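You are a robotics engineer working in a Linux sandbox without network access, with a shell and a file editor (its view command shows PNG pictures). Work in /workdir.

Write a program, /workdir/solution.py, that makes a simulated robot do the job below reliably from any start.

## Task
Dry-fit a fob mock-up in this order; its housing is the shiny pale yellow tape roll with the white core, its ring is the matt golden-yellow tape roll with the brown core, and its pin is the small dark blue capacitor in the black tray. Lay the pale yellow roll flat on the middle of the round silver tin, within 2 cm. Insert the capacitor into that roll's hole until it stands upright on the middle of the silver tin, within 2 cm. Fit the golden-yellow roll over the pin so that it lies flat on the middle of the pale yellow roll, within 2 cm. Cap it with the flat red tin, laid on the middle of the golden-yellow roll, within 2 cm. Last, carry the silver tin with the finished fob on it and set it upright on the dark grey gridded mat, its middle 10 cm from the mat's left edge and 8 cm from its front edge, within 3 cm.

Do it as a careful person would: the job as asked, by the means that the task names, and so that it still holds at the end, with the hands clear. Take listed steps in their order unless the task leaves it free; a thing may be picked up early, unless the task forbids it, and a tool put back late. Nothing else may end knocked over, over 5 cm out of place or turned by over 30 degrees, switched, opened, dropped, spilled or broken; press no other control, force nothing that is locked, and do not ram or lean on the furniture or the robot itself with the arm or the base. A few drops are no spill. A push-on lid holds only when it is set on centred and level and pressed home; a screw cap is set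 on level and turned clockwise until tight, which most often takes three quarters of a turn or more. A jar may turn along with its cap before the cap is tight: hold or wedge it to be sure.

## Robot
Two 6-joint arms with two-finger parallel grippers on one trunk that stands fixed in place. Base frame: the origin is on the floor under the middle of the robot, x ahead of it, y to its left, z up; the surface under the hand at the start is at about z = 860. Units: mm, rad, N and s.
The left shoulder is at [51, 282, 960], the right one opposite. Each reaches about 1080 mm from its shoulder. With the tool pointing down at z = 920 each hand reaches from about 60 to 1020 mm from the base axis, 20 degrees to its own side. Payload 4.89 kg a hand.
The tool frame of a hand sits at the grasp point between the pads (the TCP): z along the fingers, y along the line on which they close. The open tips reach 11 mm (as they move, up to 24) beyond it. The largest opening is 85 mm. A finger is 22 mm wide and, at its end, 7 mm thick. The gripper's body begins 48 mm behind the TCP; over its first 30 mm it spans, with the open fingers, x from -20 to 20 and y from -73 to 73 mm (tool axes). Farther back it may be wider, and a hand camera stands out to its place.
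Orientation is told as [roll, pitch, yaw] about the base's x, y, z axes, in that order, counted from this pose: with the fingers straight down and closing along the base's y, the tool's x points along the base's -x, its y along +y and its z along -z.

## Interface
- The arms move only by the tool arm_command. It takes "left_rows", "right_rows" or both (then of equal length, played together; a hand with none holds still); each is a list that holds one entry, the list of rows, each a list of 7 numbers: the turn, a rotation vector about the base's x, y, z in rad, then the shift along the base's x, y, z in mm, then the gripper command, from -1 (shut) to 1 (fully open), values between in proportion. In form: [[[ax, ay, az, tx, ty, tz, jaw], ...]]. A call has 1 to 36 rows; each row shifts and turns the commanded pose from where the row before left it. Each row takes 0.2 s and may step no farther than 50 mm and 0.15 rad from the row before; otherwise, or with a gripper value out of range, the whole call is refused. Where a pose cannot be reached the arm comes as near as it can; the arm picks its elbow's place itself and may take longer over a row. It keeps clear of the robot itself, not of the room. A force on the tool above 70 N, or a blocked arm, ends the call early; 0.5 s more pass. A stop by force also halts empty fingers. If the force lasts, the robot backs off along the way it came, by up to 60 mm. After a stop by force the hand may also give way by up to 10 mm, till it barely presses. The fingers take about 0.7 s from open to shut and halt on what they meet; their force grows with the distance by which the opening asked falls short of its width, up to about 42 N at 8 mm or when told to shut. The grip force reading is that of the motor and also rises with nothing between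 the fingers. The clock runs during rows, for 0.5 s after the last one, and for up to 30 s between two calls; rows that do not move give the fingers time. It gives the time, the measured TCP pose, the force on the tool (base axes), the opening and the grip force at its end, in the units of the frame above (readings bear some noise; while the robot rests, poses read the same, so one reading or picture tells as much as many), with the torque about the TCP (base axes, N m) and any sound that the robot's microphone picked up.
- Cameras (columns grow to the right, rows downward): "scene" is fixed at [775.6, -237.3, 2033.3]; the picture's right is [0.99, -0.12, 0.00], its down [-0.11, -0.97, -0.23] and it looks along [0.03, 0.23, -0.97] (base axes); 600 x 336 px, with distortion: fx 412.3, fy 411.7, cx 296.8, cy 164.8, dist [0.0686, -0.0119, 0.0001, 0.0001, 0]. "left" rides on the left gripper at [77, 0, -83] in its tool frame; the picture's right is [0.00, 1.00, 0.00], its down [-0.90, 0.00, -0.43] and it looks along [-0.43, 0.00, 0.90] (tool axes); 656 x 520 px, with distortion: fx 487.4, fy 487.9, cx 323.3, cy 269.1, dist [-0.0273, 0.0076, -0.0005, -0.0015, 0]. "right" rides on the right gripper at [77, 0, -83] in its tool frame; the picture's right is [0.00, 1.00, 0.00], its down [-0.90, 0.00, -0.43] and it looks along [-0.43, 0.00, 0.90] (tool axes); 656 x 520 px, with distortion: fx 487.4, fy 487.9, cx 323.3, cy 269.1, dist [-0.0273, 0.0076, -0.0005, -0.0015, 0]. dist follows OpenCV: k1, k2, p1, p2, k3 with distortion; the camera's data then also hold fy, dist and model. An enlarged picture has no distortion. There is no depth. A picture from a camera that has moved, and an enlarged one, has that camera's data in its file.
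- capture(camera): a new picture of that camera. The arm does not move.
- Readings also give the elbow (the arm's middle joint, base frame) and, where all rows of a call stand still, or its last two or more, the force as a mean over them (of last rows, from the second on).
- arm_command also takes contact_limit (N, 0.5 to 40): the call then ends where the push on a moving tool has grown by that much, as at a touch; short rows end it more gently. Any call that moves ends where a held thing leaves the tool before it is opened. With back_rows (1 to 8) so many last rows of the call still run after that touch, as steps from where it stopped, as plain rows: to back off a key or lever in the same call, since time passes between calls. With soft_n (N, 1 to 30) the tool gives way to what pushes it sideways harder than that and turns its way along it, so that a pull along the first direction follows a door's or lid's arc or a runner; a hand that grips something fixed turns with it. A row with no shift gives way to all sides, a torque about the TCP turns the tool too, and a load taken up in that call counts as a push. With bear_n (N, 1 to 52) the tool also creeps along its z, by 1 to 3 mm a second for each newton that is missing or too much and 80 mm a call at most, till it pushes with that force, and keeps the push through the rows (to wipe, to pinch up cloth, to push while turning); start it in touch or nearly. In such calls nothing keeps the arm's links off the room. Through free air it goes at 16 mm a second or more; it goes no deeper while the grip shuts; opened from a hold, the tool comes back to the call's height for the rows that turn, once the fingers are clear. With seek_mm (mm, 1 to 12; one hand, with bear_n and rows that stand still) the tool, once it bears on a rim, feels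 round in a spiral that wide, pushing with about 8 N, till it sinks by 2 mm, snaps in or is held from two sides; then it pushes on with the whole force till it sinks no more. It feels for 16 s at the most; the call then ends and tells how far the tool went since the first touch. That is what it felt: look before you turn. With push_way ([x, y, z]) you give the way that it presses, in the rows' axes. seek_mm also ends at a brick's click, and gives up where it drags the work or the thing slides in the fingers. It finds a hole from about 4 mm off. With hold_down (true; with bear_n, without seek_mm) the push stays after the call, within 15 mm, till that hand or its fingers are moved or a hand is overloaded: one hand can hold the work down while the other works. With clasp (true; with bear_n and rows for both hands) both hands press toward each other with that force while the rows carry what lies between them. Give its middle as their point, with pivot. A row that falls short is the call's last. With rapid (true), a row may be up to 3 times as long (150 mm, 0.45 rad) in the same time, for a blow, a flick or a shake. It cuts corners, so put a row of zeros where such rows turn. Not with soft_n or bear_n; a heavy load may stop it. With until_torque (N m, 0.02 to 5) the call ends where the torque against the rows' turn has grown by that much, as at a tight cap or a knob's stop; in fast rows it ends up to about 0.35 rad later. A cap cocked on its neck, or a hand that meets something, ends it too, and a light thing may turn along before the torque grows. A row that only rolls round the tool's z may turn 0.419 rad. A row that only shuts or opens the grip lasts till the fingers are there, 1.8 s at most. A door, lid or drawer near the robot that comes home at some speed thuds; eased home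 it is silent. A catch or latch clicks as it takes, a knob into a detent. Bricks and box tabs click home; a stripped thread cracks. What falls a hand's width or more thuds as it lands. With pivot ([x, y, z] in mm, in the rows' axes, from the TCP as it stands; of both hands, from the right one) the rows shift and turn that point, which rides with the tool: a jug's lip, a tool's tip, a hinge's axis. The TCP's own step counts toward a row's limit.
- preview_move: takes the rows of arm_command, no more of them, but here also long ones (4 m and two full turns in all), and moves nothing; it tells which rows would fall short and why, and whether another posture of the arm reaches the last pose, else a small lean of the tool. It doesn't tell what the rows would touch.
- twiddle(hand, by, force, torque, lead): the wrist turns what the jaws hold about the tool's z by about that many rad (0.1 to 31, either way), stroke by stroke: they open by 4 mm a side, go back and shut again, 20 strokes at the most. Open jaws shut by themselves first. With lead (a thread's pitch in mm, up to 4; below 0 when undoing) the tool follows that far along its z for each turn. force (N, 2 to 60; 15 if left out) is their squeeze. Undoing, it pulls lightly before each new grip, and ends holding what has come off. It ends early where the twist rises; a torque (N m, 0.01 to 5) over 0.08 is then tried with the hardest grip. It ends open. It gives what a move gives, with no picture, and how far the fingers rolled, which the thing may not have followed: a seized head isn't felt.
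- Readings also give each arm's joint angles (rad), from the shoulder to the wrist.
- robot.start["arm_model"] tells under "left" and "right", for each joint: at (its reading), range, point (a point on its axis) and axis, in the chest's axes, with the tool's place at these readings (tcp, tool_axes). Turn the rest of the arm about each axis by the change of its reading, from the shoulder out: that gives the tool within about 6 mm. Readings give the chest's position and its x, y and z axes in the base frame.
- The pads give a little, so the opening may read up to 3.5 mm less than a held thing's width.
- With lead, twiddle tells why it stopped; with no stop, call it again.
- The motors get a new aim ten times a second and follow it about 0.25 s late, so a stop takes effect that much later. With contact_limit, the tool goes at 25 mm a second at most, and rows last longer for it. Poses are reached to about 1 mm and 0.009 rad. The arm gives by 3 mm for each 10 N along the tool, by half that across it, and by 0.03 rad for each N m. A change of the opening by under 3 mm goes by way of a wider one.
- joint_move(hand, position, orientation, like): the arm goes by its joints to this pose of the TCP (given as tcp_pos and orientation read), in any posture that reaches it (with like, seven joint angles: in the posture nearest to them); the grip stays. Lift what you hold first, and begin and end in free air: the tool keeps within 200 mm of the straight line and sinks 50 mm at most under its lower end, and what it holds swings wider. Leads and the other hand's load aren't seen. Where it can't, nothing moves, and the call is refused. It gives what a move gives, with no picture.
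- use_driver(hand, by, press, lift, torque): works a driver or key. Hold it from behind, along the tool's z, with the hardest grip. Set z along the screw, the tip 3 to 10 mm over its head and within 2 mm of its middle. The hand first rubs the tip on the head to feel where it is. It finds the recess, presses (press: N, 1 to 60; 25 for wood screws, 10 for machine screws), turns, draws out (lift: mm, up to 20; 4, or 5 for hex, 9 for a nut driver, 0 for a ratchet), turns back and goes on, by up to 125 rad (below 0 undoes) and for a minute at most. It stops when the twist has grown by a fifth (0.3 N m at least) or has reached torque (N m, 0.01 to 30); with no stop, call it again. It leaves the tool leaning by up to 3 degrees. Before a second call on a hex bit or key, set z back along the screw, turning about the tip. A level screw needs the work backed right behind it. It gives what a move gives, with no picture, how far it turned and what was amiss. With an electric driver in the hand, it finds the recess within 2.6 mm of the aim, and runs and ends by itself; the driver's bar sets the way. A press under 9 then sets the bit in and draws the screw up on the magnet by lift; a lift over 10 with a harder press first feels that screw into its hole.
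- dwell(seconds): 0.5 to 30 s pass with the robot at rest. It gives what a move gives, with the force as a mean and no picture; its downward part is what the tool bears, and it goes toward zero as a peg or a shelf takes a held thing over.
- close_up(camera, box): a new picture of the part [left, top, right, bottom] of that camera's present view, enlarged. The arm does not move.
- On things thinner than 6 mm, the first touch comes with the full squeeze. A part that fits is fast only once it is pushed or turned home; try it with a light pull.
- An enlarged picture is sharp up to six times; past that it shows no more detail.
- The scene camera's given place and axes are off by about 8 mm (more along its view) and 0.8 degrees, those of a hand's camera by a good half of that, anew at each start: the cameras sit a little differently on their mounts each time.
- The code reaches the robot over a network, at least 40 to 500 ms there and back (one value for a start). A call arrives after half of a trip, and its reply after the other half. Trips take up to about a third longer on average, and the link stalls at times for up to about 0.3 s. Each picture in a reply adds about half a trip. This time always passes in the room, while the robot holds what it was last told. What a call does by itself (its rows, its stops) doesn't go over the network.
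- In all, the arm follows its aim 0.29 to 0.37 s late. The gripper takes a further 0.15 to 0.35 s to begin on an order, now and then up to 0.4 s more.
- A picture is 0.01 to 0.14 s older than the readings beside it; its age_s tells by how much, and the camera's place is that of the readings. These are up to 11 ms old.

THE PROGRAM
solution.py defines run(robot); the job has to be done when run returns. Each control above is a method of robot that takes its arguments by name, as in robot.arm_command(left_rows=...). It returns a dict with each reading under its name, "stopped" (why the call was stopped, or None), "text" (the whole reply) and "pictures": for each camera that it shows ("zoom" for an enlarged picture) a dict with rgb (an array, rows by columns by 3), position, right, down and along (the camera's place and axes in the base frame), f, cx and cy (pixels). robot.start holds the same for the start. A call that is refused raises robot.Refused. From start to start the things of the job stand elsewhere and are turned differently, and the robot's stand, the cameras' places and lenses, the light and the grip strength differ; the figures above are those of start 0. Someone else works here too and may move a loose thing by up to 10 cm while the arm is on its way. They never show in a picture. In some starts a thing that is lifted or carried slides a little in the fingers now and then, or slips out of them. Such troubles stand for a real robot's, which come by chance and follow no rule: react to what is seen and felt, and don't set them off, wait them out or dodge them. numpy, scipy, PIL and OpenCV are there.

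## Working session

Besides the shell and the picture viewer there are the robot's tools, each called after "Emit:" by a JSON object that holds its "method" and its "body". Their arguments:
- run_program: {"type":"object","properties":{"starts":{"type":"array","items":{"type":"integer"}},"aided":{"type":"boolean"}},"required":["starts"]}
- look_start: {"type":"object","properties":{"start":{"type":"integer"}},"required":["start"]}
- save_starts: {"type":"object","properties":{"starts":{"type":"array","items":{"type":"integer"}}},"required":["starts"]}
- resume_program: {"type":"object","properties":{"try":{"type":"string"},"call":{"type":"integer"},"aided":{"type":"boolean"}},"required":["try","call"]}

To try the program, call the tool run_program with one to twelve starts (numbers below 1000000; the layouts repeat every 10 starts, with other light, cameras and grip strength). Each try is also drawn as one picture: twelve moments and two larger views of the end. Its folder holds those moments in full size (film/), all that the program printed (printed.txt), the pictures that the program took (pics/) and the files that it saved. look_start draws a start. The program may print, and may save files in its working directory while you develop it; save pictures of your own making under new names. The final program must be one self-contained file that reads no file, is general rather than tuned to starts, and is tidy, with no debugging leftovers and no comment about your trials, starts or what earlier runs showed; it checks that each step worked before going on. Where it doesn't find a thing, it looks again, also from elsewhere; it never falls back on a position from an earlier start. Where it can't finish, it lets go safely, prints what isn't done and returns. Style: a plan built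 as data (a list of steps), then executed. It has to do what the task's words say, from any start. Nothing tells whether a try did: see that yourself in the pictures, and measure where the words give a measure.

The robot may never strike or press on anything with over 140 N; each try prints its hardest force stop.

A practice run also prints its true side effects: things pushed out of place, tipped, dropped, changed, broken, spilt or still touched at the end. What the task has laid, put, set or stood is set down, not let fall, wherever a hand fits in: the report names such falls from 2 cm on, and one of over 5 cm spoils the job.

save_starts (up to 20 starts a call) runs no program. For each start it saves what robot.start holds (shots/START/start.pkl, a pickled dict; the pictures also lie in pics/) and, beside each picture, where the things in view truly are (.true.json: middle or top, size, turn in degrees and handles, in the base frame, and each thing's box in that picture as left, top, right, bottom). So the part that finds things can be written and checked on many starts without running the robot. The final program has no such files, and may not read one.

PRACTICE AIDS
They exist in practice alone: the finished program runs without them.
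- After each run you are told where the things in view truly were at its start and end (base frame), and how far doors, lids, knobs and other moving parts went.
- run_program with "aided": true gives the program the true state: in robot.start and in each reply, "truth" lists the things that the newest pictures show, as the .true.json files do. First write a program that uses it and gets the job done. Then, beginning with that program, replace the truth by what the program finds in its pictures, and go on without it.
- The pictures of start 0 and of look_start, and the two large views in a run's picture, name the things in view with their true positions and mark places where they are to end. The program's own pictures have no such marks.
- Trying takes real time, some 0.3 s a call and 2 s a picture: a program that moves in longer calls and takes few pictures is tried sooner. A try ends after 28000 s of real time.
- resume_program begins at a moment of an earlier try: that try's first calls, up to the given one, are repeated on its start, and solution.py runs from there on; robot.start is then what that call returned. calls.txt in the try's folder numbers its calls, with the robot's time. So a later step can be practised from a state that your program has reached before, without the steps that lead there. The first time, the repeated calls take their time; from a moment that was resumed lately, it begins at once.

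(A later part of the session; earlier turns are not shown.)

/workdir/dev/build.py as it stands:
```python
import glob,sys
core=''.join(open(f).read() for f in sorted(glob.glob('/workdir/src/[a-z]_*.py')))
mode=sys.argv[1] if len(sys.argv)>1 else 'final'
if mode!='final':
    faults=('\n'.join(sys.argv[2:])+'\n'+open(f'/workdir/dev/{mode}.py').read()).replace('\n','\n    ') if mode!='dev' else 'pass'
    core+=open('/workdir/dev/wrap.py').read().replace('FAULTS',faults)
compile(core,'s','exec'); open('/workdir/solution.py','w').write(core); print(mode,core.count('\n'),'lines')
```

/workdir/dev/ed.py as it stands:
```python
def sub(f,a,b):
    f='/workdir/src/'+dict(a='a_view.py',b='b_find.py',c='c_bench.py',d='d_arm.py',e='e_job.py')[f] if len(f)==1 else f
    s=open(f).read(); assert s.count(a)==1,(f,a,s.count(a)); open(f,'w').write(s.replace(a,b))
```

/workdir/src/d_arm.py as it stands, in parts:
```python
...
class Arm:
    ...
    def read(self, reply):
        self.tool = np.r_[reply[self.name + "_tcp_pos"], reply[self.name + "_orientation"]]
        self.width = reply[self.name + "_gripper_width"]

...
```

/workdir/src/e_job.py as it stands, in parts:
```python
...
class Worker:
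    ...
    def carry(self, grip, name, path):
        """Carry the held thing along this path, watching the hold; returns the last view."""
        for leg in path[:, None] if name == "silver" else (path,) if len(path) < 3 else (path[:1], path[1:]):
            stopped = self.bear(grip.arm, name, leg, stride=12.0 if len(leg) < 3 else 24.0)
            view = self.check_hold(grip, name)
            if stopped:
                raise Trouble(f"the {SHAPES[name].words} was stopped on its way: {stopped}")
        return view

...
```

```bash
cd /workdir && cat src/a_view.py src/b_find.py
```

```text
"""Dry-fit the fob mock-up on the silver tin, then carry the tin to the gridded mat.

Each hand camera is first calibrated on the marks of the bench top. The five round things are
then located by fitting their edges, and the steps of PLAN are done in order. Every step is
checked in a new picture; after a mishap the robot looks around and takes up the first step
that does not hold. Lengths are in mm; a tool pose is (x, y, z, roll, pitch, yaw).
"""
import itertools
from typing import Callable, NamedTuple

import cv2
import numpy as np
from scipy.optimize import least_squares
from scipy.spatial.transform import Rotation

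BENCH = 860.0
UP = np.array([0.0, 0.0, 1.0])
FULL_OPENING = 85.0


class Trouble(Exception):
    """Something did not go as intended."""


class Lost(Exception):
    """A thing is nowhere to be seen."""


class Shape(NamedTuple):
    """A round thing: the radius and height of its body, and the radii of its top and its core."""
    words: str
    radius: float
    height: float
    disc: float
    core: float = 0.0


SHAPES = {
    "silver": Shape("silver tin", 29.9, 23.0, 27.7),
    "pale": Shape("pale yellow roll", 29.0, 20.0, 29.0, 19.4),
    "pin": Shape("capacitor", 7.6, 25.0, 6.25),
    "gold": Shape("golden-yellow roll", 31.0, 19.0, 31.0, 20.3),
    "red": Shape("red tin", 24.0, 9.8, 22.9),
}


class Pose(NamedTuple):
    """Where a round thing is: its middle and its axis."""
    middle: np.ndarray
    axis: np.ndarray = UP

    @property
    def tilt(self):
        return np.degrees(np.arccos(np.clip(self.axis[2], -1, 1)))

    def carried(self, tool, new_tool):
        """The pose after the hand that holds the thing has gone from one tool pose to another."""
        turn = tool_axes(new_tool) @ tool_axes(tool).T
        return Pose(new_tool[:3] + turn @ (self.middle - tool[:3]), turn @ self.axis)


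# ---------------------------------------------------------------------------- geometry

def unit(v):
    return v / np.maximum(np.linalg.norm(v, axis=-1, keepdims=True), 1e-9)


def ramp(x, zero, one):
    return np.clip((x - zero) / (one - zero), 0, 1)


def apart(a, b):
    """The level distance between two points."""
    return np.linalg.norm(a[..., :2] - b[..., :2], axis=-1)


def heading(yaw):
    return np.array([np.cos(yaw), np.sin(yaw), 0.0])


def shifted(tool, shift):
    return tool + np.r_[shift, 0, 0, 0]


def tool_axes(tool):
    """The tool's x, y and z axes as columns."""
    return Rotation.from_euler("xyz", tool[..., 3:]).as_matrix() * [-1, 1, -1]


def tip_reach(width):
    """How far the finger tips stand beyond the TCP at this opening."""
    return np.interp(width, [0, 15, 30, 48, 60, 72, 85], [24.1, 24.2, 23.5, 21.3, 18.9, 15.6, 10.9])


def hoops(name, pose, pitch):
    """Circles of points all over the outside of a thing."""
    _, radius, height, _, core = SHAPES[name]
    across = unit(np.cross(pose.axis, [0.6, 0.7, 0.4]))
    angle = np.arange(0, 2 * np.pi, pitch / radius)[:, None]
    ring = np.cos(angle) * across + np.sin(angle) * np.cross(pose.axis, across)
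    rings = [(r, h) for r in (core, *np.arange(radius, core, -pitch)) for h in (-height / 2, height / 2)]
    rings += [(radius, h) for h in np.arange(-height / 2, height / 2, pitch)]
    return np.array([pose.middle + ring * r + pose.axis * h for r, h in rings])


def skin(name, pose, pitch):
    return hoops(name, pose, pitch).reshape(-1, 3)


def wedges(name, pose):
    """The thing cut into convex pieces, each a set of points."""
    cuts = hoops(name, pose, 4.0).swapaxes(0, 1)
    return list(np.concatenate([cuts, np.roll(cuts, 1, 0)], 1))


# ---------------------------------------------------------------------------- cameras

def chroma(rgb):
    """Log brightness, and log red and log blue against green."""
    log = np.log(rgb + 6.0)
    return np.stack([log[..., 1], log[..., 0] - log[..., 1], log[..., 2] - log[..., 1]], -1)


def sample(image, pixels):
    """The image's values at these rows of pixels; NaN outside it."""
    return cv2.remap(image, pixels.astype(np.float32), None, cv2.INTER_LINEAR, borderValue=(np.nan,) * 4)


def peak_offset(before, peak, after):
    return np.clip(0.5 * (after - before) / np.maximum(2 * peak - before - after, 1e-9), -1, 1)


class View:
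    """An undistorted picture of a hand camera, with the camera's place."""

    def __init__(self, picture, tool, width, mount, bench):
        self.lens = np.array([[picture["f"], 0, picture["cx"]],
                              [0, picture.get("fy", picture["f"]), picture["cy"]], [0, 0, 1]])
        rgb = np.asarray(picture["rgb"], np.float32)
        maps = cv2.initUndistortRectifyMap(self.lens, np.array(picture.get("dist", [0] * 5), float),
                                           None, self.lens, rgb.shape[1::-1], cv2.CV_32FC1)
        rgb = cv2.remap(rgb, *maps, cv2.INTER_CUBIC, borderMode=cv2.BORDER_REPLICATE)
        self.rgb = cv2.GaussianBlur(rgb.clip(0, 255), (0, 0), 0.9)
        self.told_place = np.array(picture["position"], float)
        self.told_turn = Rotation.from_matrix(np.array([picture[k] for k in ("right", "down", "along")]).T)
        self.tool, self.width = tool, width
        self.prepare(mount, bench)

    def remount(self, mount):
        """Apply the mount's error: a shift and a turn in the camera's own axes."""
        self.place = self.told_place + self.told_turn.apply(mount[:3])
        self.axes = (self.told_turn * Rotation.from_rotvec(mount[3:])).as_matrix()

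    def prepare(self, mount, bench):
        """Apply a calibration: the mount's error and the bench's colour, against which colours are told."""
        self.remount(mount)
        self.colour = (chroma(self.rgb) - bench).astype(np.float32)
        self.blank_out(self.fingers())

    def fingers(self):
        """The corners of each finger's pad and knuckle."""
        tip, half = tip_reach(self.width), self.width / 2
        pad = [(0, 1), (8, 1), (17, -15), (28, -45), (0, -38)]
        knuckle = [(2, -38), (28, -45), (45, -70), (-4, -60)]
        parts = [[(x, side * (half + y), tip + z) for x in (-12, 12) for y, z in part]
                 for side in (1, -1) for part in (pad, knuckle)]
        return [self.tool[:3] + part @ tool_axes(self.tool).T for part in parts]

    def blank_out(self, bodies):
        """Ignore just those pixels that these bodies (each a set of points) cover."""
        self.hidden, self.likes = np.zeros(self.rgb.shape[:2], np.uint8), {}
        for points in bodies:
            cv2.fillConvexPoly(self.hidden, cv2.convexHull(self.project(points).round().astype(np.int32)), 1)

    def project(self, points):
        p = (points - self.place) @ (self.axes @ self.lens.T)
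        return p[..., :2] / np.maximum(p[..., 2:], 1.0)

    def shows(self, point, margin=0.0):
        """Whether the point is in the picture, with this much (mm) around it."""
        pixel, edge = self.project(point), margin / self.pixel_size(point)
        return (pixel > edge).all() and (pixel + edge < self.rgb.shape[1::-1]).all()

    def pixel_size(self, point):
        return np.linalg.norm(point - self.place) / self.lens[0, 0]

    def at_height(self, pixels, z):
        """The points at height z that these pixels show."""
        rays = np.insert(pixels, 2, 1, axis=-1) @ np.linalg.inv(self.lens).T @ self.axes.T
        return self.place + rays * (z - self.place[2]) / np.minimum(rays[..., 2:], -1e-3)

    def flatten(self, image, z, corner, shape, pitch):
        """The image as it would lie on the level plane at z: rows along x, columns along y."""
        plane = np.column_stack([[0, pitch, 0], [pitch, 0, 0], [*corner, z] - self.place])
        return cv2.warpPerspective(image, self.lens @ self.axes.T @ plane, shape[::-1],
                                   flags=cv2.INTER_LINEAR | cv2.WARP_INVERSE_MAP)

    def likeness(self, name):
        """How much each pixel looks like the thing's top, and like its wall; NaN where blanked out."""
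        if name not in self.likes:
            light, red, blue = cv2.split(self.colour)
            if name in ("pale", "gold"):
                hue = (red + 0.07 * light) * (1 if name == "gold" else -1)
                top = wall = ramp(blue, -0.1, -0.3) * ramp(abs(red), 0.3, 0.2) * ramp(hue, -0.04, 0.01).clip(0.2)
            elif name == "red":
                top = wall = ramp(red, 0.12, 0.3) * ramp(blue, 0.05, 0.18)
            else:
                top = wall = ramp(blue - red, 0.1, 0.25) * ramp(blue - red, 0.9, 0.7) * ramp(light, -0.45, -0.1)
            if name == "pin":
                wall = ramp(blue, 0.36, 0.56) * ramp(light, -0.2, -0.6)
            self.likes[name] = np.dstack([top, wall])
            self.likes[name][self.hidden > 0] = np.nan
        return self.likes[name]

    def bare(self):
        """Where the bare bench top shows."""
        light, red, blue = cv2.split(cv2.blur(self.colour, (3, 3)))
        return (np.hypot(red, blue) < 0.13) & (light > -0.7) & (self.hidden == 0)


def bench_colour(views):
    """The commonest warm colour of these views."""
    colours = np.concatenate([chroma(cv2.blur(v.rgb, (7, 7))[::6, ::6]).reshape(-1, 3) for v in views])
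    warmth = colours[:, 1] - colours[:, 2]
    mode = np.median(colours[warmth >= np.median(warmth)], 0)
    for reach in (0.2, 0.1, 0.06):
        mode = np.median(colours[np.hypot(*(colours - mode)[:, 1:].T) < reach], 0)
    return mode


def match_marks(views, search):
    """Pixels of two views that show the same scuff on the bench: (view, pixels, view, pixels)."""
    corner, shape, half = (400.0, -750.0), (600, 1500), 20
    flats, pairs, far = [], [], half + search
    for view in views:
        bare = cv2.morphologyEx(view.bare().astype(np.float32), cv2.MORPH_CLOSE, np.ones((5, 5)))
        seen = np.float32(view.flatten(cv2.erode(bare, np.ones((13, 13))), BENCH, corner, shape, 1.0) > 0.99)
        grey = view.flatten(np.log(view.rgb.mean(2) + 6), BENCH, corner, shape, 1.0) * seen
        fine, coarse = (cv2.GaussianBlur(grey, (0, 0), s) / (cv2.GaussianBlur(seen, (0, 0), s) + 1e-6)
                        for s in (0.8, 4.0))
        flats.append((view, (fine - coarse).clip(-0.08, 0.08) * seen, cv2.blur(seen, (2 * half + 1,) * 2)))
    for (view_a, a, seen_a), (view_b, b, seen_b) in itertools.combinations(flats, 2):
        found = []
        for r, c in np.argwhere(np.minimum(seen_a, seen_b)[far:-far:20, far:-far:20] > 0.97) * 20 + far:
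            score = cv2.matchTemplate(b[r - far:r + far + 1, c - far:c + far + 1],
                                      a[r - half:r + half + 1, c - half:c + half + 1], cv2.TM_CCOEFF_NORMED)
            u, v = np.unravel_index(score.argmax(), score.shape)
            if score[u, v] > 0.55 and min(u, v) > 0 and max(u, v) < 2 * search:
                du, dv = peak_offset(*score[u - 1:u + 2, v]), peak_offset(*score[u, v - 1:v + 2])
                found.append([[r, c, 0], [r + u + du - search, c + v + dv - search, 0]])
        if found:
            points = np.array(found) + [*corner, BENCH]
            pairs.append((view_a, view_a.project(points[:, 0]), view_b, view_b.project(points[:, 1])))
    return pairs


def find_mount(views):
    """How the camera sits on its mount, from overlapping views of the bench; None if unsure."""
    mount, spread = np.zeros(6), np.array([5, 5, 9, 0.01, 0.01, 0.01])

    def misfit(trial):
        for view in views:
            view.remount(trial)
        return np.concatenate([(a.at_height(in_a, BENCH) - b.at_height(in_b, BENCH))[:, :2]
                               for a, in_a, b, in_b in pairs])

    for search, scales in ((42, (8.0, 2.0)), (6, (0.5,))):
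        pairs = match_marks(views, search)
        if not pairs:
            return None
        for scale in scales:
            mount = least_squares(lambda m: np.r_[misfit(m).ravel(), 0.3 * scale * m / spread], mount,
                                  x_scale=spread, loss="cauchy", f_scale=scale).x
        agree = np.linalg.norm(misfit(mount), axis=1) < 1.0
    return mount if agree.sum() >= 40 and agree.mean() > 0.6 else None


# ---------------------------------------------------------------------------- finding the round things

class Fit(NamedTuple):
    """A pose, with the shares of its edges and of its colours that the pictures bear out."""
    pose: Pose
    edges: float = 0.0
    colours: float = 0.0

    @property
    def merit(self):
        return 2 * self.edges + self.colours

    @property
    def good(self):
        return self.edges > 0.55 and self.colours > 0.35 and self.merit > 2.0


def facing_axes(view, middles, axes):
    """For each pose, as rows: the radius toward the camera, the radius across, the axis toward it."""
    eye = view.place - middles
    axes = axes * np.where((eye * axes).sum(-1, keepdims=True) < 0, -1, 1)
    across = unit(np.cross(axes, eye + 1e-3))
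    return np.stack([np.cross(across, axes), across, axes], -2)


def polar(spots):
    """Points in facing_axes, from (radius, angle from the camera's side, height over the middle)."""
    radius, angle, height = np.reshape(spots, (-1, 3)).T
    return np.stack([radius * np.cos(angle), radius * np.sin(angle), height], -1)


def resemblance(view, name, middles, axes, unseen_weight=1.0):
    """For each pose, up to 1 where it covers the thing's colours and has none of them around it."""
    _, radius, height, disc, core = SHAPES[name]
    gap, top = min(2.5, radius / 5), height / 2
    low = top if name == "silver" else -top - gap  # the tin's wall only mirrors the bench
    circle = np.linspace(-np.pi, np.pi, 16, endpoint=False) + 0.2
    groups = [[(r, a, top) for r in (max(core + gap, radius / 2), disc - gap) for a in circle],
              [(radius, a, h) for h in (gap - top, 0, top - gap) for a in np.linspace(-1, 1, 5)],
              [(radius + gap, a, low if abs(a) < 1.5 else top + gap / 2) for a in circle]
              + [(radius + gap, a, h) for a in (-1.5, 1.5) for h in (low / 2, top / 2)],
              [(core - gap if core else disc + 0.6 * gap, a, top) for a in circle]]
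    pixels = view.project(middles[:, None] + polar(sum(groups, [])) @ facing_axes(view, middles, axes))
    face, wall, around, border = np.split(sample(view.likeness(name), pixels),
                                          np.cumsum([len(g) for g in groups[:-1]]), axis=1)

    def mean(values, unseen):
        return np.average(np.nan_to_num(values, nan=unseen), 1, np.where(np.isnan(values), unseen_weight, 1))

    facing = (unit(view.place - middles) * axes).sum(-1)
    on_face, on_wall = mean(face[..., 0], 0.5), mean(wall[..., 1], 0.3 if name == "pin" else 0.5)
    face_area = np.abs(facing) * np.pi * radius ** 2
    wall_area = np.sqrt(1.0001 - facing ** 2) * 2 * radius * height * (name != "silver")
    if core:
        on_face -= mean(border[..., 0], 0.15)
    if name == "pin":  # its bottom is black; its top is white from above, and else mirrors the bench
        on_face += 0.3 * (mean(border[..., 1], 0.5) - 1) - mean(border[..., 0], 0.15)
        black = mean(ramp(sample(view.colour, pixels[:, :len(groups[0])])[..., 0], -0.9, -1.4), 0.5)
        white = (axes[:, 2] > 0.7) & (facing > 0.45)
        on_face = np.where(white, on_face, on_wall * np.where(facing < 0, black, 1 - black))
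        face_area *= np.where(white, 4, 1)
    inside = (on_face * face_area + on_wall * wall_area) / (face_area + wall_area)
    return inside - mean(around[..., 1], 0.2)


def rough_poses(views, name, source, patch):
    """Likely poses for a patch of the thing's colour in the source view, by a narrowing random search."""
    _, radius, height, _, _ = SHAPES[name]
    random, count, kept = np.random.default_rng(0), 1800, 12
    axes = unit(random.normal(size=(count, 3)))
    axes[:count if name == "silver" else count // 3] = UP
    loose = name != "silver"
    along = random.choice([0, height / 2], (count, 1)) * axes
    z = (BENCH + np.abs(axes[:, 2]) * height / 2 + np.hypot(*axes[:, :2].T) * radius
         + random.choice([0, 0, 3, 10, 21, 42, 62], count) * loose)
    pixels = patch[random.integers(len(patch), size=(count, 5))].mean(1)
    middles = source.at_height(pixels, z[:, None] + along[:, 2:]) - along

    def scores():
        return sum(resemblance(view, name, middles, axes) for view in views)

    best = scores().reshape(kept, -1).argmax(1) + np.arange(0, count, count // kept)
    for step in (0.3, 0.3, 0.2, 0.2, 0.12, 0.08, 0.05):
        jitter = random.normal(size=(3, 30, kept, 3)) * step
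        jitter[:, 0] = 0
        shifts = jitter[0] * radius / 2 + jitter[1, ..., :1] * 20 * unit(middles[best] - source.place)
        middles = (middles[best] + shifts * [1, 1, loose]).reshape(-1, 3)
        axes = unit(axes[best] + jitter[2] * (axes[best, 2:] < 1)).reshape(-1, 3)
        score = scores()
        best = score.reshape(-1, kept).argmax(0) * kept + np.arange(kept)
    axes[(axes[:, 2] < 0) & (name != "pin")] *= -1
    return [Pose(middles[i], axes[i]) for i in (max(group, key=score.item) for group in best.reshape(3, -1))]


def outlines(view, name, pose):
    """The thing's visible edges, each with its colour on the left, and whether top or wall colour ends there."""
    _, radius, height, disc, core = SHAPES[name]
    toward, _, axis = facing_axes(view, *pose)
    eye, top = view.place - pose.middle, height / 2
    side = np.arccos(min(0.98, radius / max(eye @ toward, 1)))

    def arc(r, start, end, h):
        return np.linspace([r, start, h], [r, end, h], 2 * max(2, round(abs(end - start) * 8)) + 1)[1::2]

    if name == "silver":
        return [(arc(r, 0, 2 * np.pi, top), (0.3, 0)) for r in (radius, disc)]
    if name == "red" and axis @ pose.axis < 0:
        radius, disc = disc, radius
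    if name == "pin" and axis @ pose.axis > 0 and eye @ axis > top + 0.1 * np.linalg.norm(eye):
        edges = [(arc(disc, 0, 2 * np.pi, top), (1, 0))]
    elif name == "pin":
        edges = [(arc(radius, side, 2 * np.pi - side, top), (0, 1))]
    else:
        edges = [(arc(disc, side, 2 * np.pi - side, top), (0, 1)), (arc(disc, -side, side, top), (0, -0.25))]
    if core and eye @ axis > top + 0.25 * np.linalg.norm(eye):
        edges.append((arc(core, 2 * np.pi, 0, top), (1, 0)))
    if side > 0.4:
        edges.append((arc(radius, -side, side, -top), (0, 1)))
        line = np.linspace([radius, side, -0.8 * top], [radius, side, 0.8 * top], 2 + round(4 * height / radius))
        edges += [(line, (0, 1)), (line * [1, -1, -1], (0, 1))]
    return edges


class Edges:
    """The strongest steps in colour that a view shows across a pose's edges, within reach (mm) of them."""

    def __init__(self, view, name, pose, reach):
        edges, axes = outlines(view, name, pose), facing_axes(view, *pose)
        arms = [polar(edge) @ axes for edge, _ in edges]
        ends = np.concatenate([np.tile(end, (len(edge), 1)) for edge, end in edges])
        curves = [view.project(pose.middle + arm) for arm in arms]
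        here = np.concatenate(curves)
        normals = unit(np.concatenate([np.gradient(c, axis=0) for c in curves])[:, ::-1] * [-1, 1])
        reach = int(np.clip(reach / view.pixel_size(pose.middle), 2, 40))
        steps = np.arange(-reach - 4, reach + 5)
        lines = here[:, None] + normals[:, None] * steps[:, None]
        rgb, like = sample(view.rgb, lines), sample(view.likeness(name), lines)
        seen = np.isfinite(like[:, reach + 1:reach + 8]).all((1, 2))
        slope = np.nan_to_num(np.linalg.norm(rgb[:, 4:-2] - rgb[:, 2:-4], axis=-1))
        leaving = (np.nan_to_num(like[:, :-6] - like[:, 6:]).clip(0, 1) * ends[:, None]).sum(-1)
        peaks = slope[:, 1:-1] >= np.maximum(slope[:, :-2], slope[:, 2:]).clip(4)
        merit = (np.sqrt(slope) * (0.3 + leaving))[:, 1:-1] * peaks * np.exp(-0.5 * (steps[4:-4] / reach) ** 2)
        rows, best = np.arange(len(here)), merit.argmax(1) + 1
        shift = steps[best + 3] + peak_offset(*(slope[rows, best + k] for k in (-1, 0, 1)))
        self.view, self.count, self.clear = view, len(here), merit.any(1)[seen]
        self.arms, self.pixels = np.concatenate(arms)[seen], (here + normals * shift[:, None])[seen]
        self.normals = normals[seen] / max(1.0, 0.3 / view.pixel_size(pose.middle))

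    def misfit(self, middle, turn):
        return ((self.view.project(middle + self.arms @ turn.T) - self.pixels) * self.normals).sum(1)


def lid_side(views, pose):
    """The red tin's pose with its axis toward the lid, which is the face with the white lettering."""
    spots = polar([(r, a, SHAPES["red"].height / 2) for r in range(1, 16) for a in np.arange(0, 2 * np.pi, 0.07)])
    votes = 0.01 * pose.axis
    for view in views:
        axes = facing_axes(view, *pose)
        pixels = view.project(pose.middle + spots @ axes)[None]
        if sample(view.likeness("red"), pixels).mean() > 0.6:
            palest, usual = np.percentile(sample(view.colour, pixels)[..., 1], (4, 50))
            squareness = ramp(axes[2] @ unit(view.place - pose.middle), 0.15, 1)
            votes = votes + (ramp(usual - palest, 0.1, 0.22) - 0.4) * squareness * axes[2]
    return pose if votes @ pose.axis > 0 else Pose(pose.middle, -pose.axis)


def fit_pose(views, name, pose, freedom=5):
    """Fit the thing's edges from this pose on. Freedom: 2 only sideways, 3 also in height, 5 also in tilt."""
    radius = SHAPES[name].radius
    widest = min(4.0, radius / 3)
    freedom = 2 if name == "silver" else freedom

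    def misfit(trial):
        turn = Rotation.from_rotvec(trial[3:] @ tilts / radius).as_matrix()
        return [e.misfit(pose.middle + trial[:3], turn) for e in edges]

    for reach in (widest, widest * 0.6, 1.2, 0.7):
        pose = lid_side(views, pose) if name == "red" else pose
        edges, tilts = [Edges(v, name, pose, reach) for v in views], facing_axes(views[0], *pose)[:2]
        clear, change = np.concatenate([e.clear for e in edges]), np.zeros(5)
        if clear.sum() < 12:
            return Fit(pose)
        errors = np.concatenate(misfit(change))
        slopes = np.stack([np.concatenate(misfit(0.01 * d)) - errors for d in np.eye(5)[:freedom]], 1) / 0.01
        damping = np.diag([0.001, 0.001, 0.003, 0.03, 0.03][:freedom]) * reach ** 2
        for scale in np.geomspace(3 * reach, 0.7, 8):
            weighted = slopes.T * clear / (1 + ((errors + slopes @ change[:freedom]) / scale) ** 2) ** 2
            change[:freedom] = -np.linalg.solve(weighted @ slopes + damping, weighted @ errors)
        left = misfit(change)
        pose = Pose(pose.middle + change[:3], Rotation.from_rotvec(change[3:] @ tilts / radius).apply(pose.axis))
    least_seen = 0.2 if freedom == 2 else 0.5
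    shares = np.array([[(e.clear & (np.abs(errors) < 1.3)).sum() / max(len(errors), least_seen * e.count),
                        resemblance(e.view, name, pose.middle[None], pose.axis[None], 0.02)[0]]
                       for e, errors in zip(edges, left)])
    weights = [1e-6 + (share[0] * len(e.clear) / e.count) ** 2 for e, share in zip(edges, shares)]
    return Fit(Pose(pose.middle, -pose.axis) if SHAPES[name].core and pose.axis[2] < 0 else pose,
               *np.average(shares, 0, weights))


def search(views, name, allowed):
    """The best fit for the thing among the patches of its colour, at a place for which allowed is true."""
    _, radius, height, _, _ = SHAPES[name]
    best = Fit(None)
    for view, channel in itertools.product(views, (0, 1) if name == "pin" else (0,)):
        mask = cv2.morphologyEx(np.uint8(view.likeness(name)[..., channel] > 0.55), cv2.MORPH_OPEN, np.ones((3, 3)))
        for patch in cv2.findContours(mask, cv2.RETR_LIST, cv2.CHAIN_APPROX_NONE)[0]:
            spot = view.at_height(patch[:, 0].mean(0), BENCH + height)
            size = cv2.contourArea(cv2.convexHull(patch)) * (view.pixel_size(spot) / radius) ** 2
            if cv2.contourArea(patch, True) > 0 or not 0.5 < size < 40 or not allowed(spot):
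                continue
            if best.merit > 2.6 and apart(view.at_height(patch[:, 0].mean(0), best.pose.middle[2]),
                                          best.pose.middle) < 15:
                continue
            seeing = sorted((v for v in views if v.shows(spot)), key=lambda v: (v is not view, v.pixel_size(spot)))
            for pose in rough_poses(seeing[:3], name, view, patch[:, 0]):
                fit = fit_pose(seeing[:4], name, pose)
                whole = any(v.shows(fit.pose.middle, 1.2 * radius) for v in seeing[:4])
                if whole and fit.merit > best.merit and fit.pose.middle[2] > BENCH and allowed(fit.pose.middle):
                    best = fit
    return best


def locate(view, name, pose):
    """Where the thing is, provided that it rests as in this pose, only shifted sideways; else None."""
    def rests_alike(fit):
        rise, lean = fit.pose.middle[2] - pose.middle[2], fit.pose.axis @ pose.axis
        return abs(rise) < (11 if name == "pin" else 4) and lean > np.cos(np.radians(20 if name == "pin" else 10))

    found = nearest = fit_pose([view], name, pose)
    if not (found.good and rests_alike(found)):
        found = search([view], name, lambda point: apart(point, pose.middle) < 150)
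    if not (found.good and rests_alike(found)):
        faintly_there = any(fit.edges > 0.62 and fit.colours > 0.15 and apart(fit.pose.middle, pose.middle) < 3
                            for fit in filter(rests_alike, (nearest, fit_pose([view], name, pose, 2))))
        return pose if faintly_there else None
    middle = view.at_height(view.project(found.pose.middle), pose.middle[2])
    return fit_pose([view], name, Pose(middle, pose.axis), 2).pose


def locate_covered(views, name, pose):
    """Where a covered thing near this pose is, by what shows of it; that pose if too little does."""
    shifts = [(x, y, 0) for x in range(-24, 25, 6) for y in range(-24, 25, 6) if np.hypot(x, y) < 27]
    best = max((fit_pose(views, name, Pose(pose.middle + shift, pose.axis), 2) for shift in shifts),
               key=lambda fit: fit.merit)
    return best.pose if best.good else pose


def locate_held(view, name, pose, freedom=5):
    """The best fit for a thing between the fingers, which may have slid a little from this pose."""
    view.blank_out([])
    ahead, across, _ = tool_axes(view.tool).T
    best = Fit(pose)
    forth = unit(ahead * [1, 1, 0])
    shifts = (0, 4 * forth, -4 * forth, 3 * across, -3 * across)
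    for tilt, shift, down in itertools.product((0, 0.25, -0.25)[:freedom - 2], shifts, (0, 4, 8, -4)):
        if best.edges < 0.75 or not best.good:
            guess = Pose(pose.middle + shift - down * UP, Rotation.from_rotvec(tilt * across).apply(pose.axis))
            best = max(best, fit_pose([view], name, guess, freedom), key=lambda fit: fit.merit)
    # One view tells the distance poorly: within that error, take the thing to have slid straight down.
    ray, error = unit(best.pose.middle - view.place), 40 / SHAPES[name].radius
    farther = np.clip((pose.middle - best.pose.middle)[:2] @ ray[:2] / (ray[:2] @ ray[:2] + 0.04), -error, error)
    return best._replace(pose=Pose(best.pose.middle + farther * ray, best.pose.axis))
```

```bash
cd /workdir && cat dev/wrap.py dev/drop.py dev/story.sh dev/ed.py; ls runs | tail -20
```

```text
# ======== development wrapper
import pickle, contextlib, traceback, time, sys
np.set_printoptions(precision=1, suppress=True, linewidth=200)
_N=dict(pale='heat tape roll',silver='alcohol pad tin',pin='capacitor',gold='insulating tape',red='flux tin',lid='flux tin lid',mat='gridded bench mat',tray='antistatic tray')
_T={}; _log=[]; _last={}; _S=dict(calls=0)
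class _Proxy:
    def __init__(s,r): s.r=r; s.start=r.start; s.Refused=r.Refused; s.note(r.start)
    def note(s,r):
        for t in r.get('truth',[]):
            for k,n in _N.items():
                if t['name']==n:
                    _T[k]=t; v=(t['centre'],t['tilt'])
                    if _last.get(k)!=v: print('        truth',k,*v); _last[k]=v
    def preview_move(s,**k):
        _S['calls']+=1; r=s.r.preview_move(**k)
        if 'every row' not in r['text']: print('     preview',r['text'][:150])
        return r
    def capture(s,**k):
        _S['calls']+=1; r=s.r.capture(**k); s.note(r); _S['pic']=dict(r['pictures'][k['camera']],rgb=None); return r
    def arm_command(s,**k):
        _S['calls']+=1; r=s.r.arm_command(**k); h='left' if 'left_rows' in k else 'right'
        extra=[e for e in r['text'].split('chest axes')[1].split('\n')[1:] if e.strip()]
        print('   ',_S['calls'],r['clock'],h[0],len(k[h+'_rows'][0]),r[h+'_tcp_pos'],np.degrees(r[h+'_orientation']).round(),'w',r[h+'_gripper_width'],r[h+'_grasp_force'],'F',r[h+'_wrist_force'],(r['stopped'] or '')[:60],*[e[:80] for e in extra if 'heard' in e])
        s.note(r); return r
def _patch():
    g=globals(); look=Arm.look
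    def look2(a):
        v=look(a); v.n=len(_log); _log.append(dict(cam=a.name,pic=_S['pic'],tool=a.tool,width=a.width,truth=dict(_T),call=_S['calls'],arm=a)); print('      look',v.n); return v
    Arm.look=look2
    def show(f): return None if f is None or f[0] is None else (f'{f.pose.middle} t{f.pose.tilt:.0f} e{f.edges:.2f} c{f.colours:.2f}' if isinstance(f,Fit) else f'{f.middle} t{f.tilt:.0f}')
    depth=[0]
    for fn in ('fit_pose','search','locate_held'):
        def mk(fn,f):
            def w(v,name,*a):
                depth[0]+=1; r=f(v,name,*a); depth[0]-=1
                if not depth[0]: print('      ',fn,name,a[1:],show(r))
                return r
            return w
        g[fn]=mk(fn,g[fn])
    nt=Bench.note_things
    def nt2(b,v): nt(b,v); print('  KNOWN',{k:show(p) for k,p in b.poses.items()},'mat',b.mat and b.mat.origin,'tray',b.tray and b.tray.origin)
    Bench.note_things=nt2
    ch=Worker.choose
    def ch2(w,name,*a):
        t=time.process_time(); r=ch(w,name,*a); print('  CHOOSE',name,r and (r[0].arm.name,f'cost {r[0].cost:.0f} {r[0].tool[:3]} {np.degrees(r[0].tool[3:])} open {r[0].opening:.0f} ->',show(r[1])),f'{time.process_time()-t:.1f}s'); return r
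    Worker.choose=ch2
    FAULTS
_run=run
def run(robot):
    with open('out.txt','w') as f, contextlib.redirect_stdout(f):
        _S['seed']=int(abs(sum(robot.start['left_tcp_pos'])+sum(robot.start['pictures']['scene']['position']))*10) if 'scene' in robot.start.get('pictures',{}) else 0
        _patch()
        try: _run(_Proxy(robot))
        except Exception: print('CRASH',traceback.format_exc())
    for l in _log: a=l.pop('arm'); l['mount']=a.mount; l['bench']=a.bench_colour
    pickle.dump(_log,open('log.pkl','wb'))
    print(''.join(l[:110].rstrip()+'\n' for l in open('out.txt') if l[0]!=' ' and not l.startswith('Step'))[-500:])
rng=np.random.default_rng(_S['seed']); victim=rng.choice(VICTIMS); frac=rng.uniform(*FRAC); done=[False]
bear=Worker.bear; carry=Worker.carry; cmd=_Proxy.arm_command; legs=[0,0]
def carry2(w,grip,name,path):
    legs[:]=0,len(path); return carry(w,grip,name,path)
def bear2(w,arm,name,path,**o):
    if name==victim and not done[0] and 'contact_limit' not in o and (len(path)>1 or name=='silver'):
        legs[0]+=1
        if name!='silver' or legs[0]>=2+int(frac*(legs[1]-2)): done[0]=True; _S['drop']=True; print('FAULT',victim,round(frac,2))
    return bear(w,arm,name,path,**o)
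def cmd2(s,**k):
    if not _S.pop('drop',False): return cmd(s,**k)
    key='left_rows' if 'left_rows' in k else 'right_rows'; rows=[list(r) for r in k[key][0]]; jaw=rows[0][6]
    if victim=='silver':
        return cmd(s,**{key:[[[0]*6+[2*62/85-1]]*4+[r[:6]+[2*62/85-1] for r in rows[:1]]+rows[1:]+[[0]*6+[jaw]]*2]})
    n=min(int(frac*len(rows)),len(rows)-1); rows=rows[:n+2]
    for r in rows[n:]: r[6]=min(1,2*(2*SHAPES[victim].radius+12)/85-1)
    cmd(s,**{key:[rows]}); cmd(s,**{key:[[[0,0,0,0,0,25,rows[-1][6]]]]})
    r=cmd(s,**{key:[[[0]*6+[jaw]]]}); r['stopped']='left the tool'; return r
Worker.bear=bear2; Worker.carry=carry2; _Proxy.arm_command=cmd2
#!/bin/bash
# compact story of a run: steps, troubles, choices, true tilts
for d in "$@"; do echo "== $d"; python3 - runs/${d/s/_start}/out.txt <<'PY'
import sys,re
T={};shown={};look=0;known=0
for l in open(sys.argv[1]):
    m=re.match(r'\s+truth (\w+) \[(.*)\] (\d+)',l)
    if m: T[m[1]]=tuple(int(float(x)) for x in m[2].split(','))+(int(m[3]),)
    m=re.match(r'\s+look (\d+)',l)
    if m: look=int(m[1])
    if 'KNOWN' in l:
        K={k:[float(x) for x in p.split()]+[int(t)] for k,p,t in re.findall(r"'(\w+)': '\[(.*?)\] t(\d+)",l)}; o=[]
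        for k in ('silver','pale','pin','gold','red'):
            t=T.get(k,(0,0,0,0))
            if k not in K: o.append(f'{k} LOST {t}')
            elif max(abs(a-b) for a,b in zip(K[k][:3],t))>4.5 or abs(K[k][3]-t[3])>6: o.append(f'{k} OFF {[round(x) for x in K[k]]} true {t}')
            elif t[3]>3: o.append(f'{k} {t}')
        if 'lid' in T and abs(T['lid'][0]-T['red'][0])+abs(T['lid'][1]-T['red'][1])>8 and T['lid'][2]<900: o.append(f"lid? {T['lid']}")
        print(f'  seen@{look}',*o)
    elif 'CHOOSE' in l: print(' ',re.sub(r"\.\d?|[()',]|open \d+| [\d.]+s$",'',re.sub(r' +',' ',l.strip()))[7:],f'@{look}')
    elif l[0]!=' ' and not l.startswith('Step'): print(l.strip()[:90],f'@{look}')
    elif 'heard' in l: print('   ',l[l.index('heard'):].strip()[:40])
PY
done
def sub(f,a,b):
    f='/workdir/src/'+dict(a='a_view.py',b='b_find.py',c='c_bench.py',d='d_arm.py',e='e_job.py')[f] if len(f)==1 else f
    s=open(f).read(); assert s.count(a)==1,(f,a,s.count(a)); open(f,'w').write(s.replace(a,b))
019_start42
019_start43
020_start37
021_start37
022_start44
022_start45
022_start46
022_start49
023_start47
023_start52
023_start55
024_start52
025_start52
026_start52
027_start48
027_start50
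027_start51
027_start53
027_start54
027_start56
```

```bash
cd /workdir && python3 - <<'E'
exec(open('dev/ed.py').read())
sub('e','''        for leg in path[:, None] if name == "silver" else (path,) if len(path) < 3 else (path[:1], path[1:]):
''','''        legs = [path] if len(path) < 3 else [path[:1], path[1:]]
        if name == "silver":  # the loose fob is looked at after every short leg
            legs = path[:, None]
        for leg in legs:
''')
E
python3 dev/build.py drop "VICTIMS=['pin','silver','gold','silver','red']" "FRAC=(0.3,1.0)"; awk 'length>120{print FILENAME": "FNR}' src/*.py; python3 -m pyflakes --version
```

```text
drop 1510 lines
python3.13: No module named pyflakes
```

Emit:
{"method": "run_program", "body": {"starts": [57,58,59,60], "aided": true}}

```text
start 57: the program ran to its end; ended at 523 s after 277 calls; force stops 0; side effects: none; picture: runs/028_start57/film.png
truly, at the start (base frame, mm): heat tape roll middle [661.0, -10.0, 870.0], turned 63.0 degrees; alcohol pad tin middle [774.0, -107.0, 871.0], turned 55.0 degrees; capacitor middle [770.0, 230.0, 879.0], turned -90.0 degrees; insulating tape middle [628.0, -211.0, 869.0], turned -74.0 degrees; flux tin middle [750.0, -340.0, 864.0], turned -90.0 degrees; gridded bench mat middle [1094.0, -137.0, 861.0], turned -90.0 degrees; flux tin lid middle [750.0, -340.0, 867.0], turned -90.0 degrees; antistatic tray middle [770.0, 230.0, 871.0], turned -90.0 degrees; antistatic brush middle [890.0, 420.0, 868.0], turned 0.0 degrees; cleaning cloth middle [718.0, 568.0, 861.0], its own corners [[632.0, 643.0, 861.0], [644.0, 486.0, 861.0], [800.0, 495.0, 861.0], [789.0, 652.0, 861.0]], 100% lying open; supply lead plug middle [938.0, 200.0, 863.0], turned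 -90.0 degrees; card loader board middle [990.0, -263.0, 882.0], turned -88.0 degrees; disc hub middle [1020.0, -253.0, 919.0], turned to -0.0 degrees (shut 0.0, open 360.0); four-port controller board middle [976.0, -124.0, 882.0], turned -90.0 degrees; fine screwdriver middle [871.0, -576.0, 865.0], turned 92.0 degrees; printed drive tray middle [1030.0, -255.0, 897.0], turned -90.0 degrees
truly, at the end (base frame, mm): heat tape roll middle [949.0, 64.0, 895.0], turned 82.0 degrees; alcohol pad tin middle [950.0, 65.0, 873.0], turned 74.0 degrees; insulating tape middle [949.0, 65.0, 914.0], turned -56.0 degrees; flux tin middle [947.0, 63.0, 928.0], turned -72.0 degrees; gridded bench mat middle [1094.0, -137.0, 861.0], turned -90.0 degrees; antistatic tray middle [770.0, 230.0, 871.0], turned -90.0 degrees
truly, parts that move: disc hub turns from 0 (shut) to 360 (open) degrees: -0 at the start, -0 to -0 on the way, -0 at the end; fan rotor turns from 0 (shut) to 360 (open) degrees: 0 at the start, 0 to 0 on the way, 0 at the end; voltage dial turns from 0 (shut) to 240 (open) degrees: 0 at the start, 0 to 0 on the way, 0 at the end; output button slides from 0 (shut) to 2 (open) mm: -0 at the start, -0 to -0 on the way, -0 at the end; bench supply power switch turns from -12 (shut) to 12 (open) degrees: -12 at the start, -12 to -12 on the way, -12 at the end; reset lever turns from 0 (shut) to 22 (open) degrees: -0 at the start, -0 to -0 on the way, -0 at the end; fan push switch slides from 0 (shut) to 3 (open) mm: -0 at the start, -0 to -0 on the way, -0 at the end
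FAULT silver 0.98
Trouble: the silver tin or the fob on it has shifted in the fingers
All steps are done.

start 58: the program ran to its end; ended at 403 s after 228 calls; force stops 0; side effects: none; picture: runs/028_start58/film.png
truly, at the start (base frame, mm): heat tape roll middle [562.0, -305.0, 870.0], turned -14.0 degrees; alcohol pad tin middle [647.0, -102.0, 871.0], turned 109.0 degrees; capacitor middle [670.0, 230.0, 879.0], turned -90.0 degrees; insulating tape middle [662.0, -441.0, 869.0], turned -103.0 degrees; flux tin middle [650.0, -340.0, 864.0], turned -90.0 degrees; gridded bench mat middle [994.0, -137.0, 861.0], turned -90.0 degrees; antistatic tray middle [670.0, 230.0, 871.0], turned -90.0 degrees; flux tin lid middle [650.0, -340.0, 867.0], turned -90.0 degrees; supply lead plug middle [838.0, 200.0, 863.0], turned -90.0 degrees; reset lever middle [870.0, -71.0, 894.0], turned to -0.0 degrees (shut 0.0, open 22.0); fine screwdriver middle [771.0, -576.0, 865.0], turned 92.0 degrees; fine screwdriver middle [788.0, -580.0, 865.0], turned 90.0 degrees; four-port controller board middle [876.0, -124.0, 882.0], turned -90.0 degrees; fine screwdriver middle [805.0, -584.0, 865.0], turned 88.0 degrees
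truly, at the end (base frame, mm): heat tape roll middle [851.0, 66.0, 895.0], turned -16.0 degrees; alcohol pad tin middle [851.0, 63.0, 873.0], turned 106.0 degrees; insulating tape middle [852.0, 63.0, 914.0], turned -112.0 degrees; flux tin middle [852.0, 61.0, 928.0], turned -103.0 degrees; gridded bench mat middle [994.0, -137.0, 861.0], turned -90.0 degrees; antistatic tray middle [670.0, 230.0, 871.0], turned -90.0 degrees
truly, parts that move: reset lever turns from 0 (shut) to 22 (open) degrees: -0 at the start, -0 to -0 on the way, -0 at the end; disc hub turns from 0 (shut) to 360 (open) degrees: -0 at the start, -0 to -0 on the way, -0 at the end; fan push switch slides from 0 (shut) to 3 (open) mm: -0 at the start, -0 to -0 on the way, -0 at the end; fan rotor turns from 0 (shut) to 360 (open) degrees: 0 at the start, 0 to 0 on the way, 0 at the end
FAULT silver 0.83
Trouble: the silver tin or the fob on it has shifted in the fingers
All steps are done.

start 59: the program ran to its end; ended at 284 s after 173 calls; force stops 0; side effects: insulating tape tipped; picture: runs/028_start59/film.png
truly, at the start (base frame, mm): heat tape roll middle [674.0, -194.0, 870.0], turned -107.0 degrees; alcohol pad tin middle [680.0, 31.0, 871.0], turned -6.0 degrees; capacitor middle [720.0, 230.0, 879.0], turned -90.0 degrees; insulating tape middle [580.0, -408.0, 869.0], turned 89.0 degrees; flux tin middle [700.0, -340.0, 864.0], turned -90.0 degrees; gridded bench mat middle [1044.0, -137.0, 861.0], turned -90.0 degrees; antistatic tray middle [720.0, 230.0, 871.0], turned -90.0 degrees; flux tin lid middle [700.0, -340.0, 867.0], turned -90.0 degrees; supply lead plug middle [888.0, 200.0, 863.0], turned -90.0 degrees; antistatic brush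 middle [840.0, 420.0, 868.0], turned 0.0 degrees; supply lead middle [967.0, 299.0, 863.0]
truly, at the end (base frame, mm): heat tape roll middle [901.0, 64.0, 895.0], turned -107.0 degrees; alcohol pad tin middle [901.0, 63.0, 873.0], turned -6.0 degrees; insulating tape middle [902.0, 62.0, 914.0], turned -129.0 degrees; flux tin middle [901.0, 63.0, 928.0], turned -90.0 degrees; gridded bench mat middle [1044.0, -137.0, 861.0], turned -90.0 degrees; cleaning cloth middle [668.0, 568.0, 861.0], its own corners [[582.0, 643.0, 861.0], [594.0, 486.0, 861.0], [750.0, 495.0, 861.0], [739.0, 652.0, 861.0]], 100% lying open; antistatic tray middle [720.0, 230.0, 871.0], turned -90.0 degrees
truly, parts that move: disc hub turns from 0 (shut) to 360 (open) degrees: -0 at the start, -0 to -0 on the way, -0 at the end; reset lever turns from 0 (shut) to 22 (open) degrees: -0 at the start, -0 to -0 on the way, -0 at the end; fan rotor turns from 0 (shut) to 360 (open) degrees: 0 at the start, 0 to 0 on the way, 0 at the end; voltage dial turns from 0 (shut) to 240 (open) degrees: 0 at the start, 0 to 0 on the way, 0 at the end; fan push switch slides from 0 (shut) to 3 (open) mm: -0 at the start, -0 to -0 on the way, -0 at the end
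FAULT gold 0.89
Trouble: the golden-yellow roll has slipped out of the fingers
All steps are done.

start 60: the program ran to its end; ended at 580 s after 269 calls; force stops 0; side effects: none; picture: runs/028_start60/film.png
truly, at the start (base frame, mm): heat tape roll middle [757.0, 125.0, 870.0], turned -82.0 degrees; alcohol pad tin middle [713.0, 26.0, 871.0], turned -83.0 degrees; capacitor middle [720.0, 280.0, 879.0], turned -90.0 degrees; insulating tape middle [620.0, -93.0, 869.0], turned 167.0 degrees; flux tin middle [700.0, -290.0, 864.0], turned -90.0 degrees; gridded bench mat middle [1044.0, -87.0, 861.0], turned -90.0 degrees; flux tin lid middle [700.0, -290.0, 867.0], turned -90.0 degrees; antistatic tray middle [720.0, 280.0, 871.0], turned -90.0 degrees
truly, at the end (base frame, mm): heat tape roll middle [901.0, 117.0, 895.0], turned -60.0 degrees; alcohol pad tin middle [901.0, 117.0, 873.0], turned -62.0 degrees; insulating tape middle [901.0, 114.0, 914.0], turned -174.0 degrees; flux tin middle [899.0, 115.0, 928.0], turned 116.0 degrees; gridded bench mat middle [1044.0, -87.0, 861.0], turned -90.0 degrees; antistatic tray middle [720.0, 280.0, 871.0], turned -90.0 degrees
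truly, parts that move: disc hub turns from 0 (shut) to 360 (open) degrees: -0 at the start, -0 to -0 on the way, -0 at the end; reset lever turns from 0 (shut) to 22 (open) degrees: -0 at the start, -0 to -0 on the way, -0 at the end; fan rotor turns from 0 (shut) to 360 (open) degrees: 0 at the start, 0 to 0 on the way, 0 at the end; fan push switch slides from 0 (shut) to 3 (open) mm: -0 at the start, -0 to -0 on the way, -0 at the end
FAULT pin 0.6
Trouble: the capacitor has slipped out of the fingers
Trouble: the golden-yellow roll has slipped out of the fingers
Trouble: the silver tin or the fob on it has shifted in the fingers
All steps are done.
```

```bash
cd /workdir && dev/story.sh 028s57 028s59 028s60; cat dev/see2.py; grep -n "truth gold" runs/028_start59/out.txt
```

```text
== 028s57
  seen@7
  pale right cost 5 [660 -10 883] [0 0 0]  -> [ 772 -107 893 ] t0 @7
  pin left cost 24 [764 229 904] [ 0 -12 0]  -> [ 772 -107 895] t0 @12
  gold right cost 2 [ 627 -211 881] [0 0 0]  -> [ 771 -107 912] t0 @18
  red right cost 2 [ 749 -340 886] [0 0 0]  -> [ 772 -109 926] t0 @23
  silver left cost -139 [774 -97 879] [ 0 66 78]  -> [950 62 873] t0 @29
FAULT silver 0.98 @47
Trouble: the silver tin or the fob on it has shifted in the fingers @48
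  seen@51 pin LOST (926, 62, 900, 0)
  red left cost 64 [933 56 952] [ 0 -24 -15]  -> [774 2 864] t0 @51
  seen@60 pin LOST (926, 62, 900, 0)
  gold left cost 61 [932 58 927] [ 0 -24 0]  -> [724 78 869] t0 @60
  seen@68
  gold left cost 60 [722 78 882] [ 0 -24 0]  -> [928 61 914] t0 @68
  red left cost 62 [772 1 888] [ 0 -24 -15]  -> [930 62 928] t0 @74
  silver left cost -141 [931 70 881] [ 0 66 90]  -> [950 62 873] t0 @80
  seen@87
All steps are done. @87
== 028s59
  seen@7
  pale right cost 3 [ 673 -193 883] [0 0 0]  -> [679 30 893 ] t0 @7
  pin left cost 3 [720 229 905] [0 0 0]  -> [679 30 895] t0 @12
  gold right cost 2 [ 579 -407 881] [0 0 0]  -> [678 29 912] t0 @17
FAULT gold 0.89 @20
Trouble: the golden-yellow roll has slipped out of the fingers @21
  seen@24 gold OFF [654, -78, 870, 0] true (655, -79, 869, 180)
  gold right cost 1 [654 -78 881] [0 0 0]  -> [678 30 912] t0 @24
  red right cost 4 [ 699 -339 886] [0 0 0]  -> [679 29 926] t0 @29
  silver left cost -117 [680 39 881 ] [ 0 60 84]  -> [900 62 873] t0 @35
  seen@55 gold OFF [902, 62, 914, 0] true (902, 62, 914, 180)
All steps are done. @55
== 028s60
  seen@7
  pale left cost 1 [757 125 883] [0 0 0]  -> [713 26 893 ] t0 @7
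  pin left cost 3 [720 280 905] [0 0 0]  -> [713 27 895] t0 @12
FAULT pin 0.6 @15
Trouble: the capacitor has slipped out of the fingers @16
  seen@19 gold LOST (620, -93, 869, 0)
  pin left cost 0 [714 115 901] [0 0 0]  -> [713 27 895] t0 @19
  seen@27
  gold left cost 0 [620 -92 881] [0 0 0]  -> [714 27 912] t0 @27
Trouble: the golden-yellow roll has slipped out of the fingers @31
  seen@34
  gold left cost 1 [661 -67 881] [0 0 0]  -> [713 27 912] t0 @34
  red right cost 3 [ 699 -288 886] [0 0 0]  -> [713 27 926] t0 @39
  silver left cost -137 [713 36 879] [ 0 66 90]  -> [900 114 873] t0 @45
Trouble: the silver tin or the fob on it has shifted in the fingers @51
  seen@54 red (645, 25, 866, 180)
  red left cost 88 [638 27 884] [ 0 -42 -15]  -> [658 114 884] t70 @54
  seen@61
  red left cost 0 [654 105 886] [0 0 0]  -> [744 67 926] t0 @61
  silver left cost -138 [748 75 879] [ 0 66 60]  -> [900 114 873] t0 @67
  seen@85
All steps are done. @85
exec(open('/workdir/dev/lib.py').read())
ims=[]
for a in sys.argv[2:]:
    run,k,ns=a.split(':'); L=LOG(run)
    for n in eval('['+ns+']'):
        v=VIEW(L[n]); c=np.array(L[n]['truth'][k]['centre']); half=float(sys.argv[1])/v.pixel_size(c); Z=130/half; m=v.project(c)
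        ims.append(255*(cv2.warpAffine(v.rgb,np.array([[Z,0,(half-m[0])*Z],[0,Z,(half-m[1])*Z]]),(260,260),flags=cv2.INTER_CUBIC).clip(0)/255)**.7)
grid(ims,min(5,len(ims)))
4:        truth gold [580.0, -408.0, 869.0] 0
118:        truth gold [580.0, -408.0, 870.0] 0
120:        truth gold [580.0, -408.0, 869.0] 0
122:        truth gold [580.0, -409.0, 905.0] 0
127:        truth gold [655.0, -79.0, 869.0] 180
233:        truth gold [655.0, -78.0, 870.0] 180
236:        truth gold [654.0, -78.0, 913.0] 180
240:        truth gold [678.0, 30.0, 933.0] 180
245:        truth gold [680.0, 29.0, 912.0] 180
306:        truth gold [680.0, 30.0, 931.0] 180
311:        truth gold [680.0, 30.0, 932.0] 180
318:        truth gold [696.0, 35.0, 933.0] 180
327:        truth gold [714.0, 39.0, 932.0] 180
338:        truth gold [730.0, 45.0, 933.0] 180
348:        truth gold [747.0, 50.0, 932.0] 180
358:        truth gold [763.0, 54.0, 933.0] 180
367:        truth gold [780.0, 61.0, 934.0] 180
376:        truth gold [780.0, 60.0, 933.0] 180
381:        truth gold [780.0, 60.0, 932.0] 180
388:        truth gold [799.0, 61.0, 933.0] 180
397:        truth gold [814.0, 61.0, 931.0] 180
407:        truth gold [833.0, 59.0, 933.0] 180
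416:        truth gold [848.0, 63.0, 933.0] 180
420:        truth gold [848.0, 63.0, 932.0] 180
427:        truth gold [866.0, 60.0, 931.0] 180
437:        truth gold [883.0, 61.0, 933.0] 180
447:        truth gold [899.0, 60.0, 933.0] 180
457:        truth gold [902.0, 62.0, 914.0] 180
```

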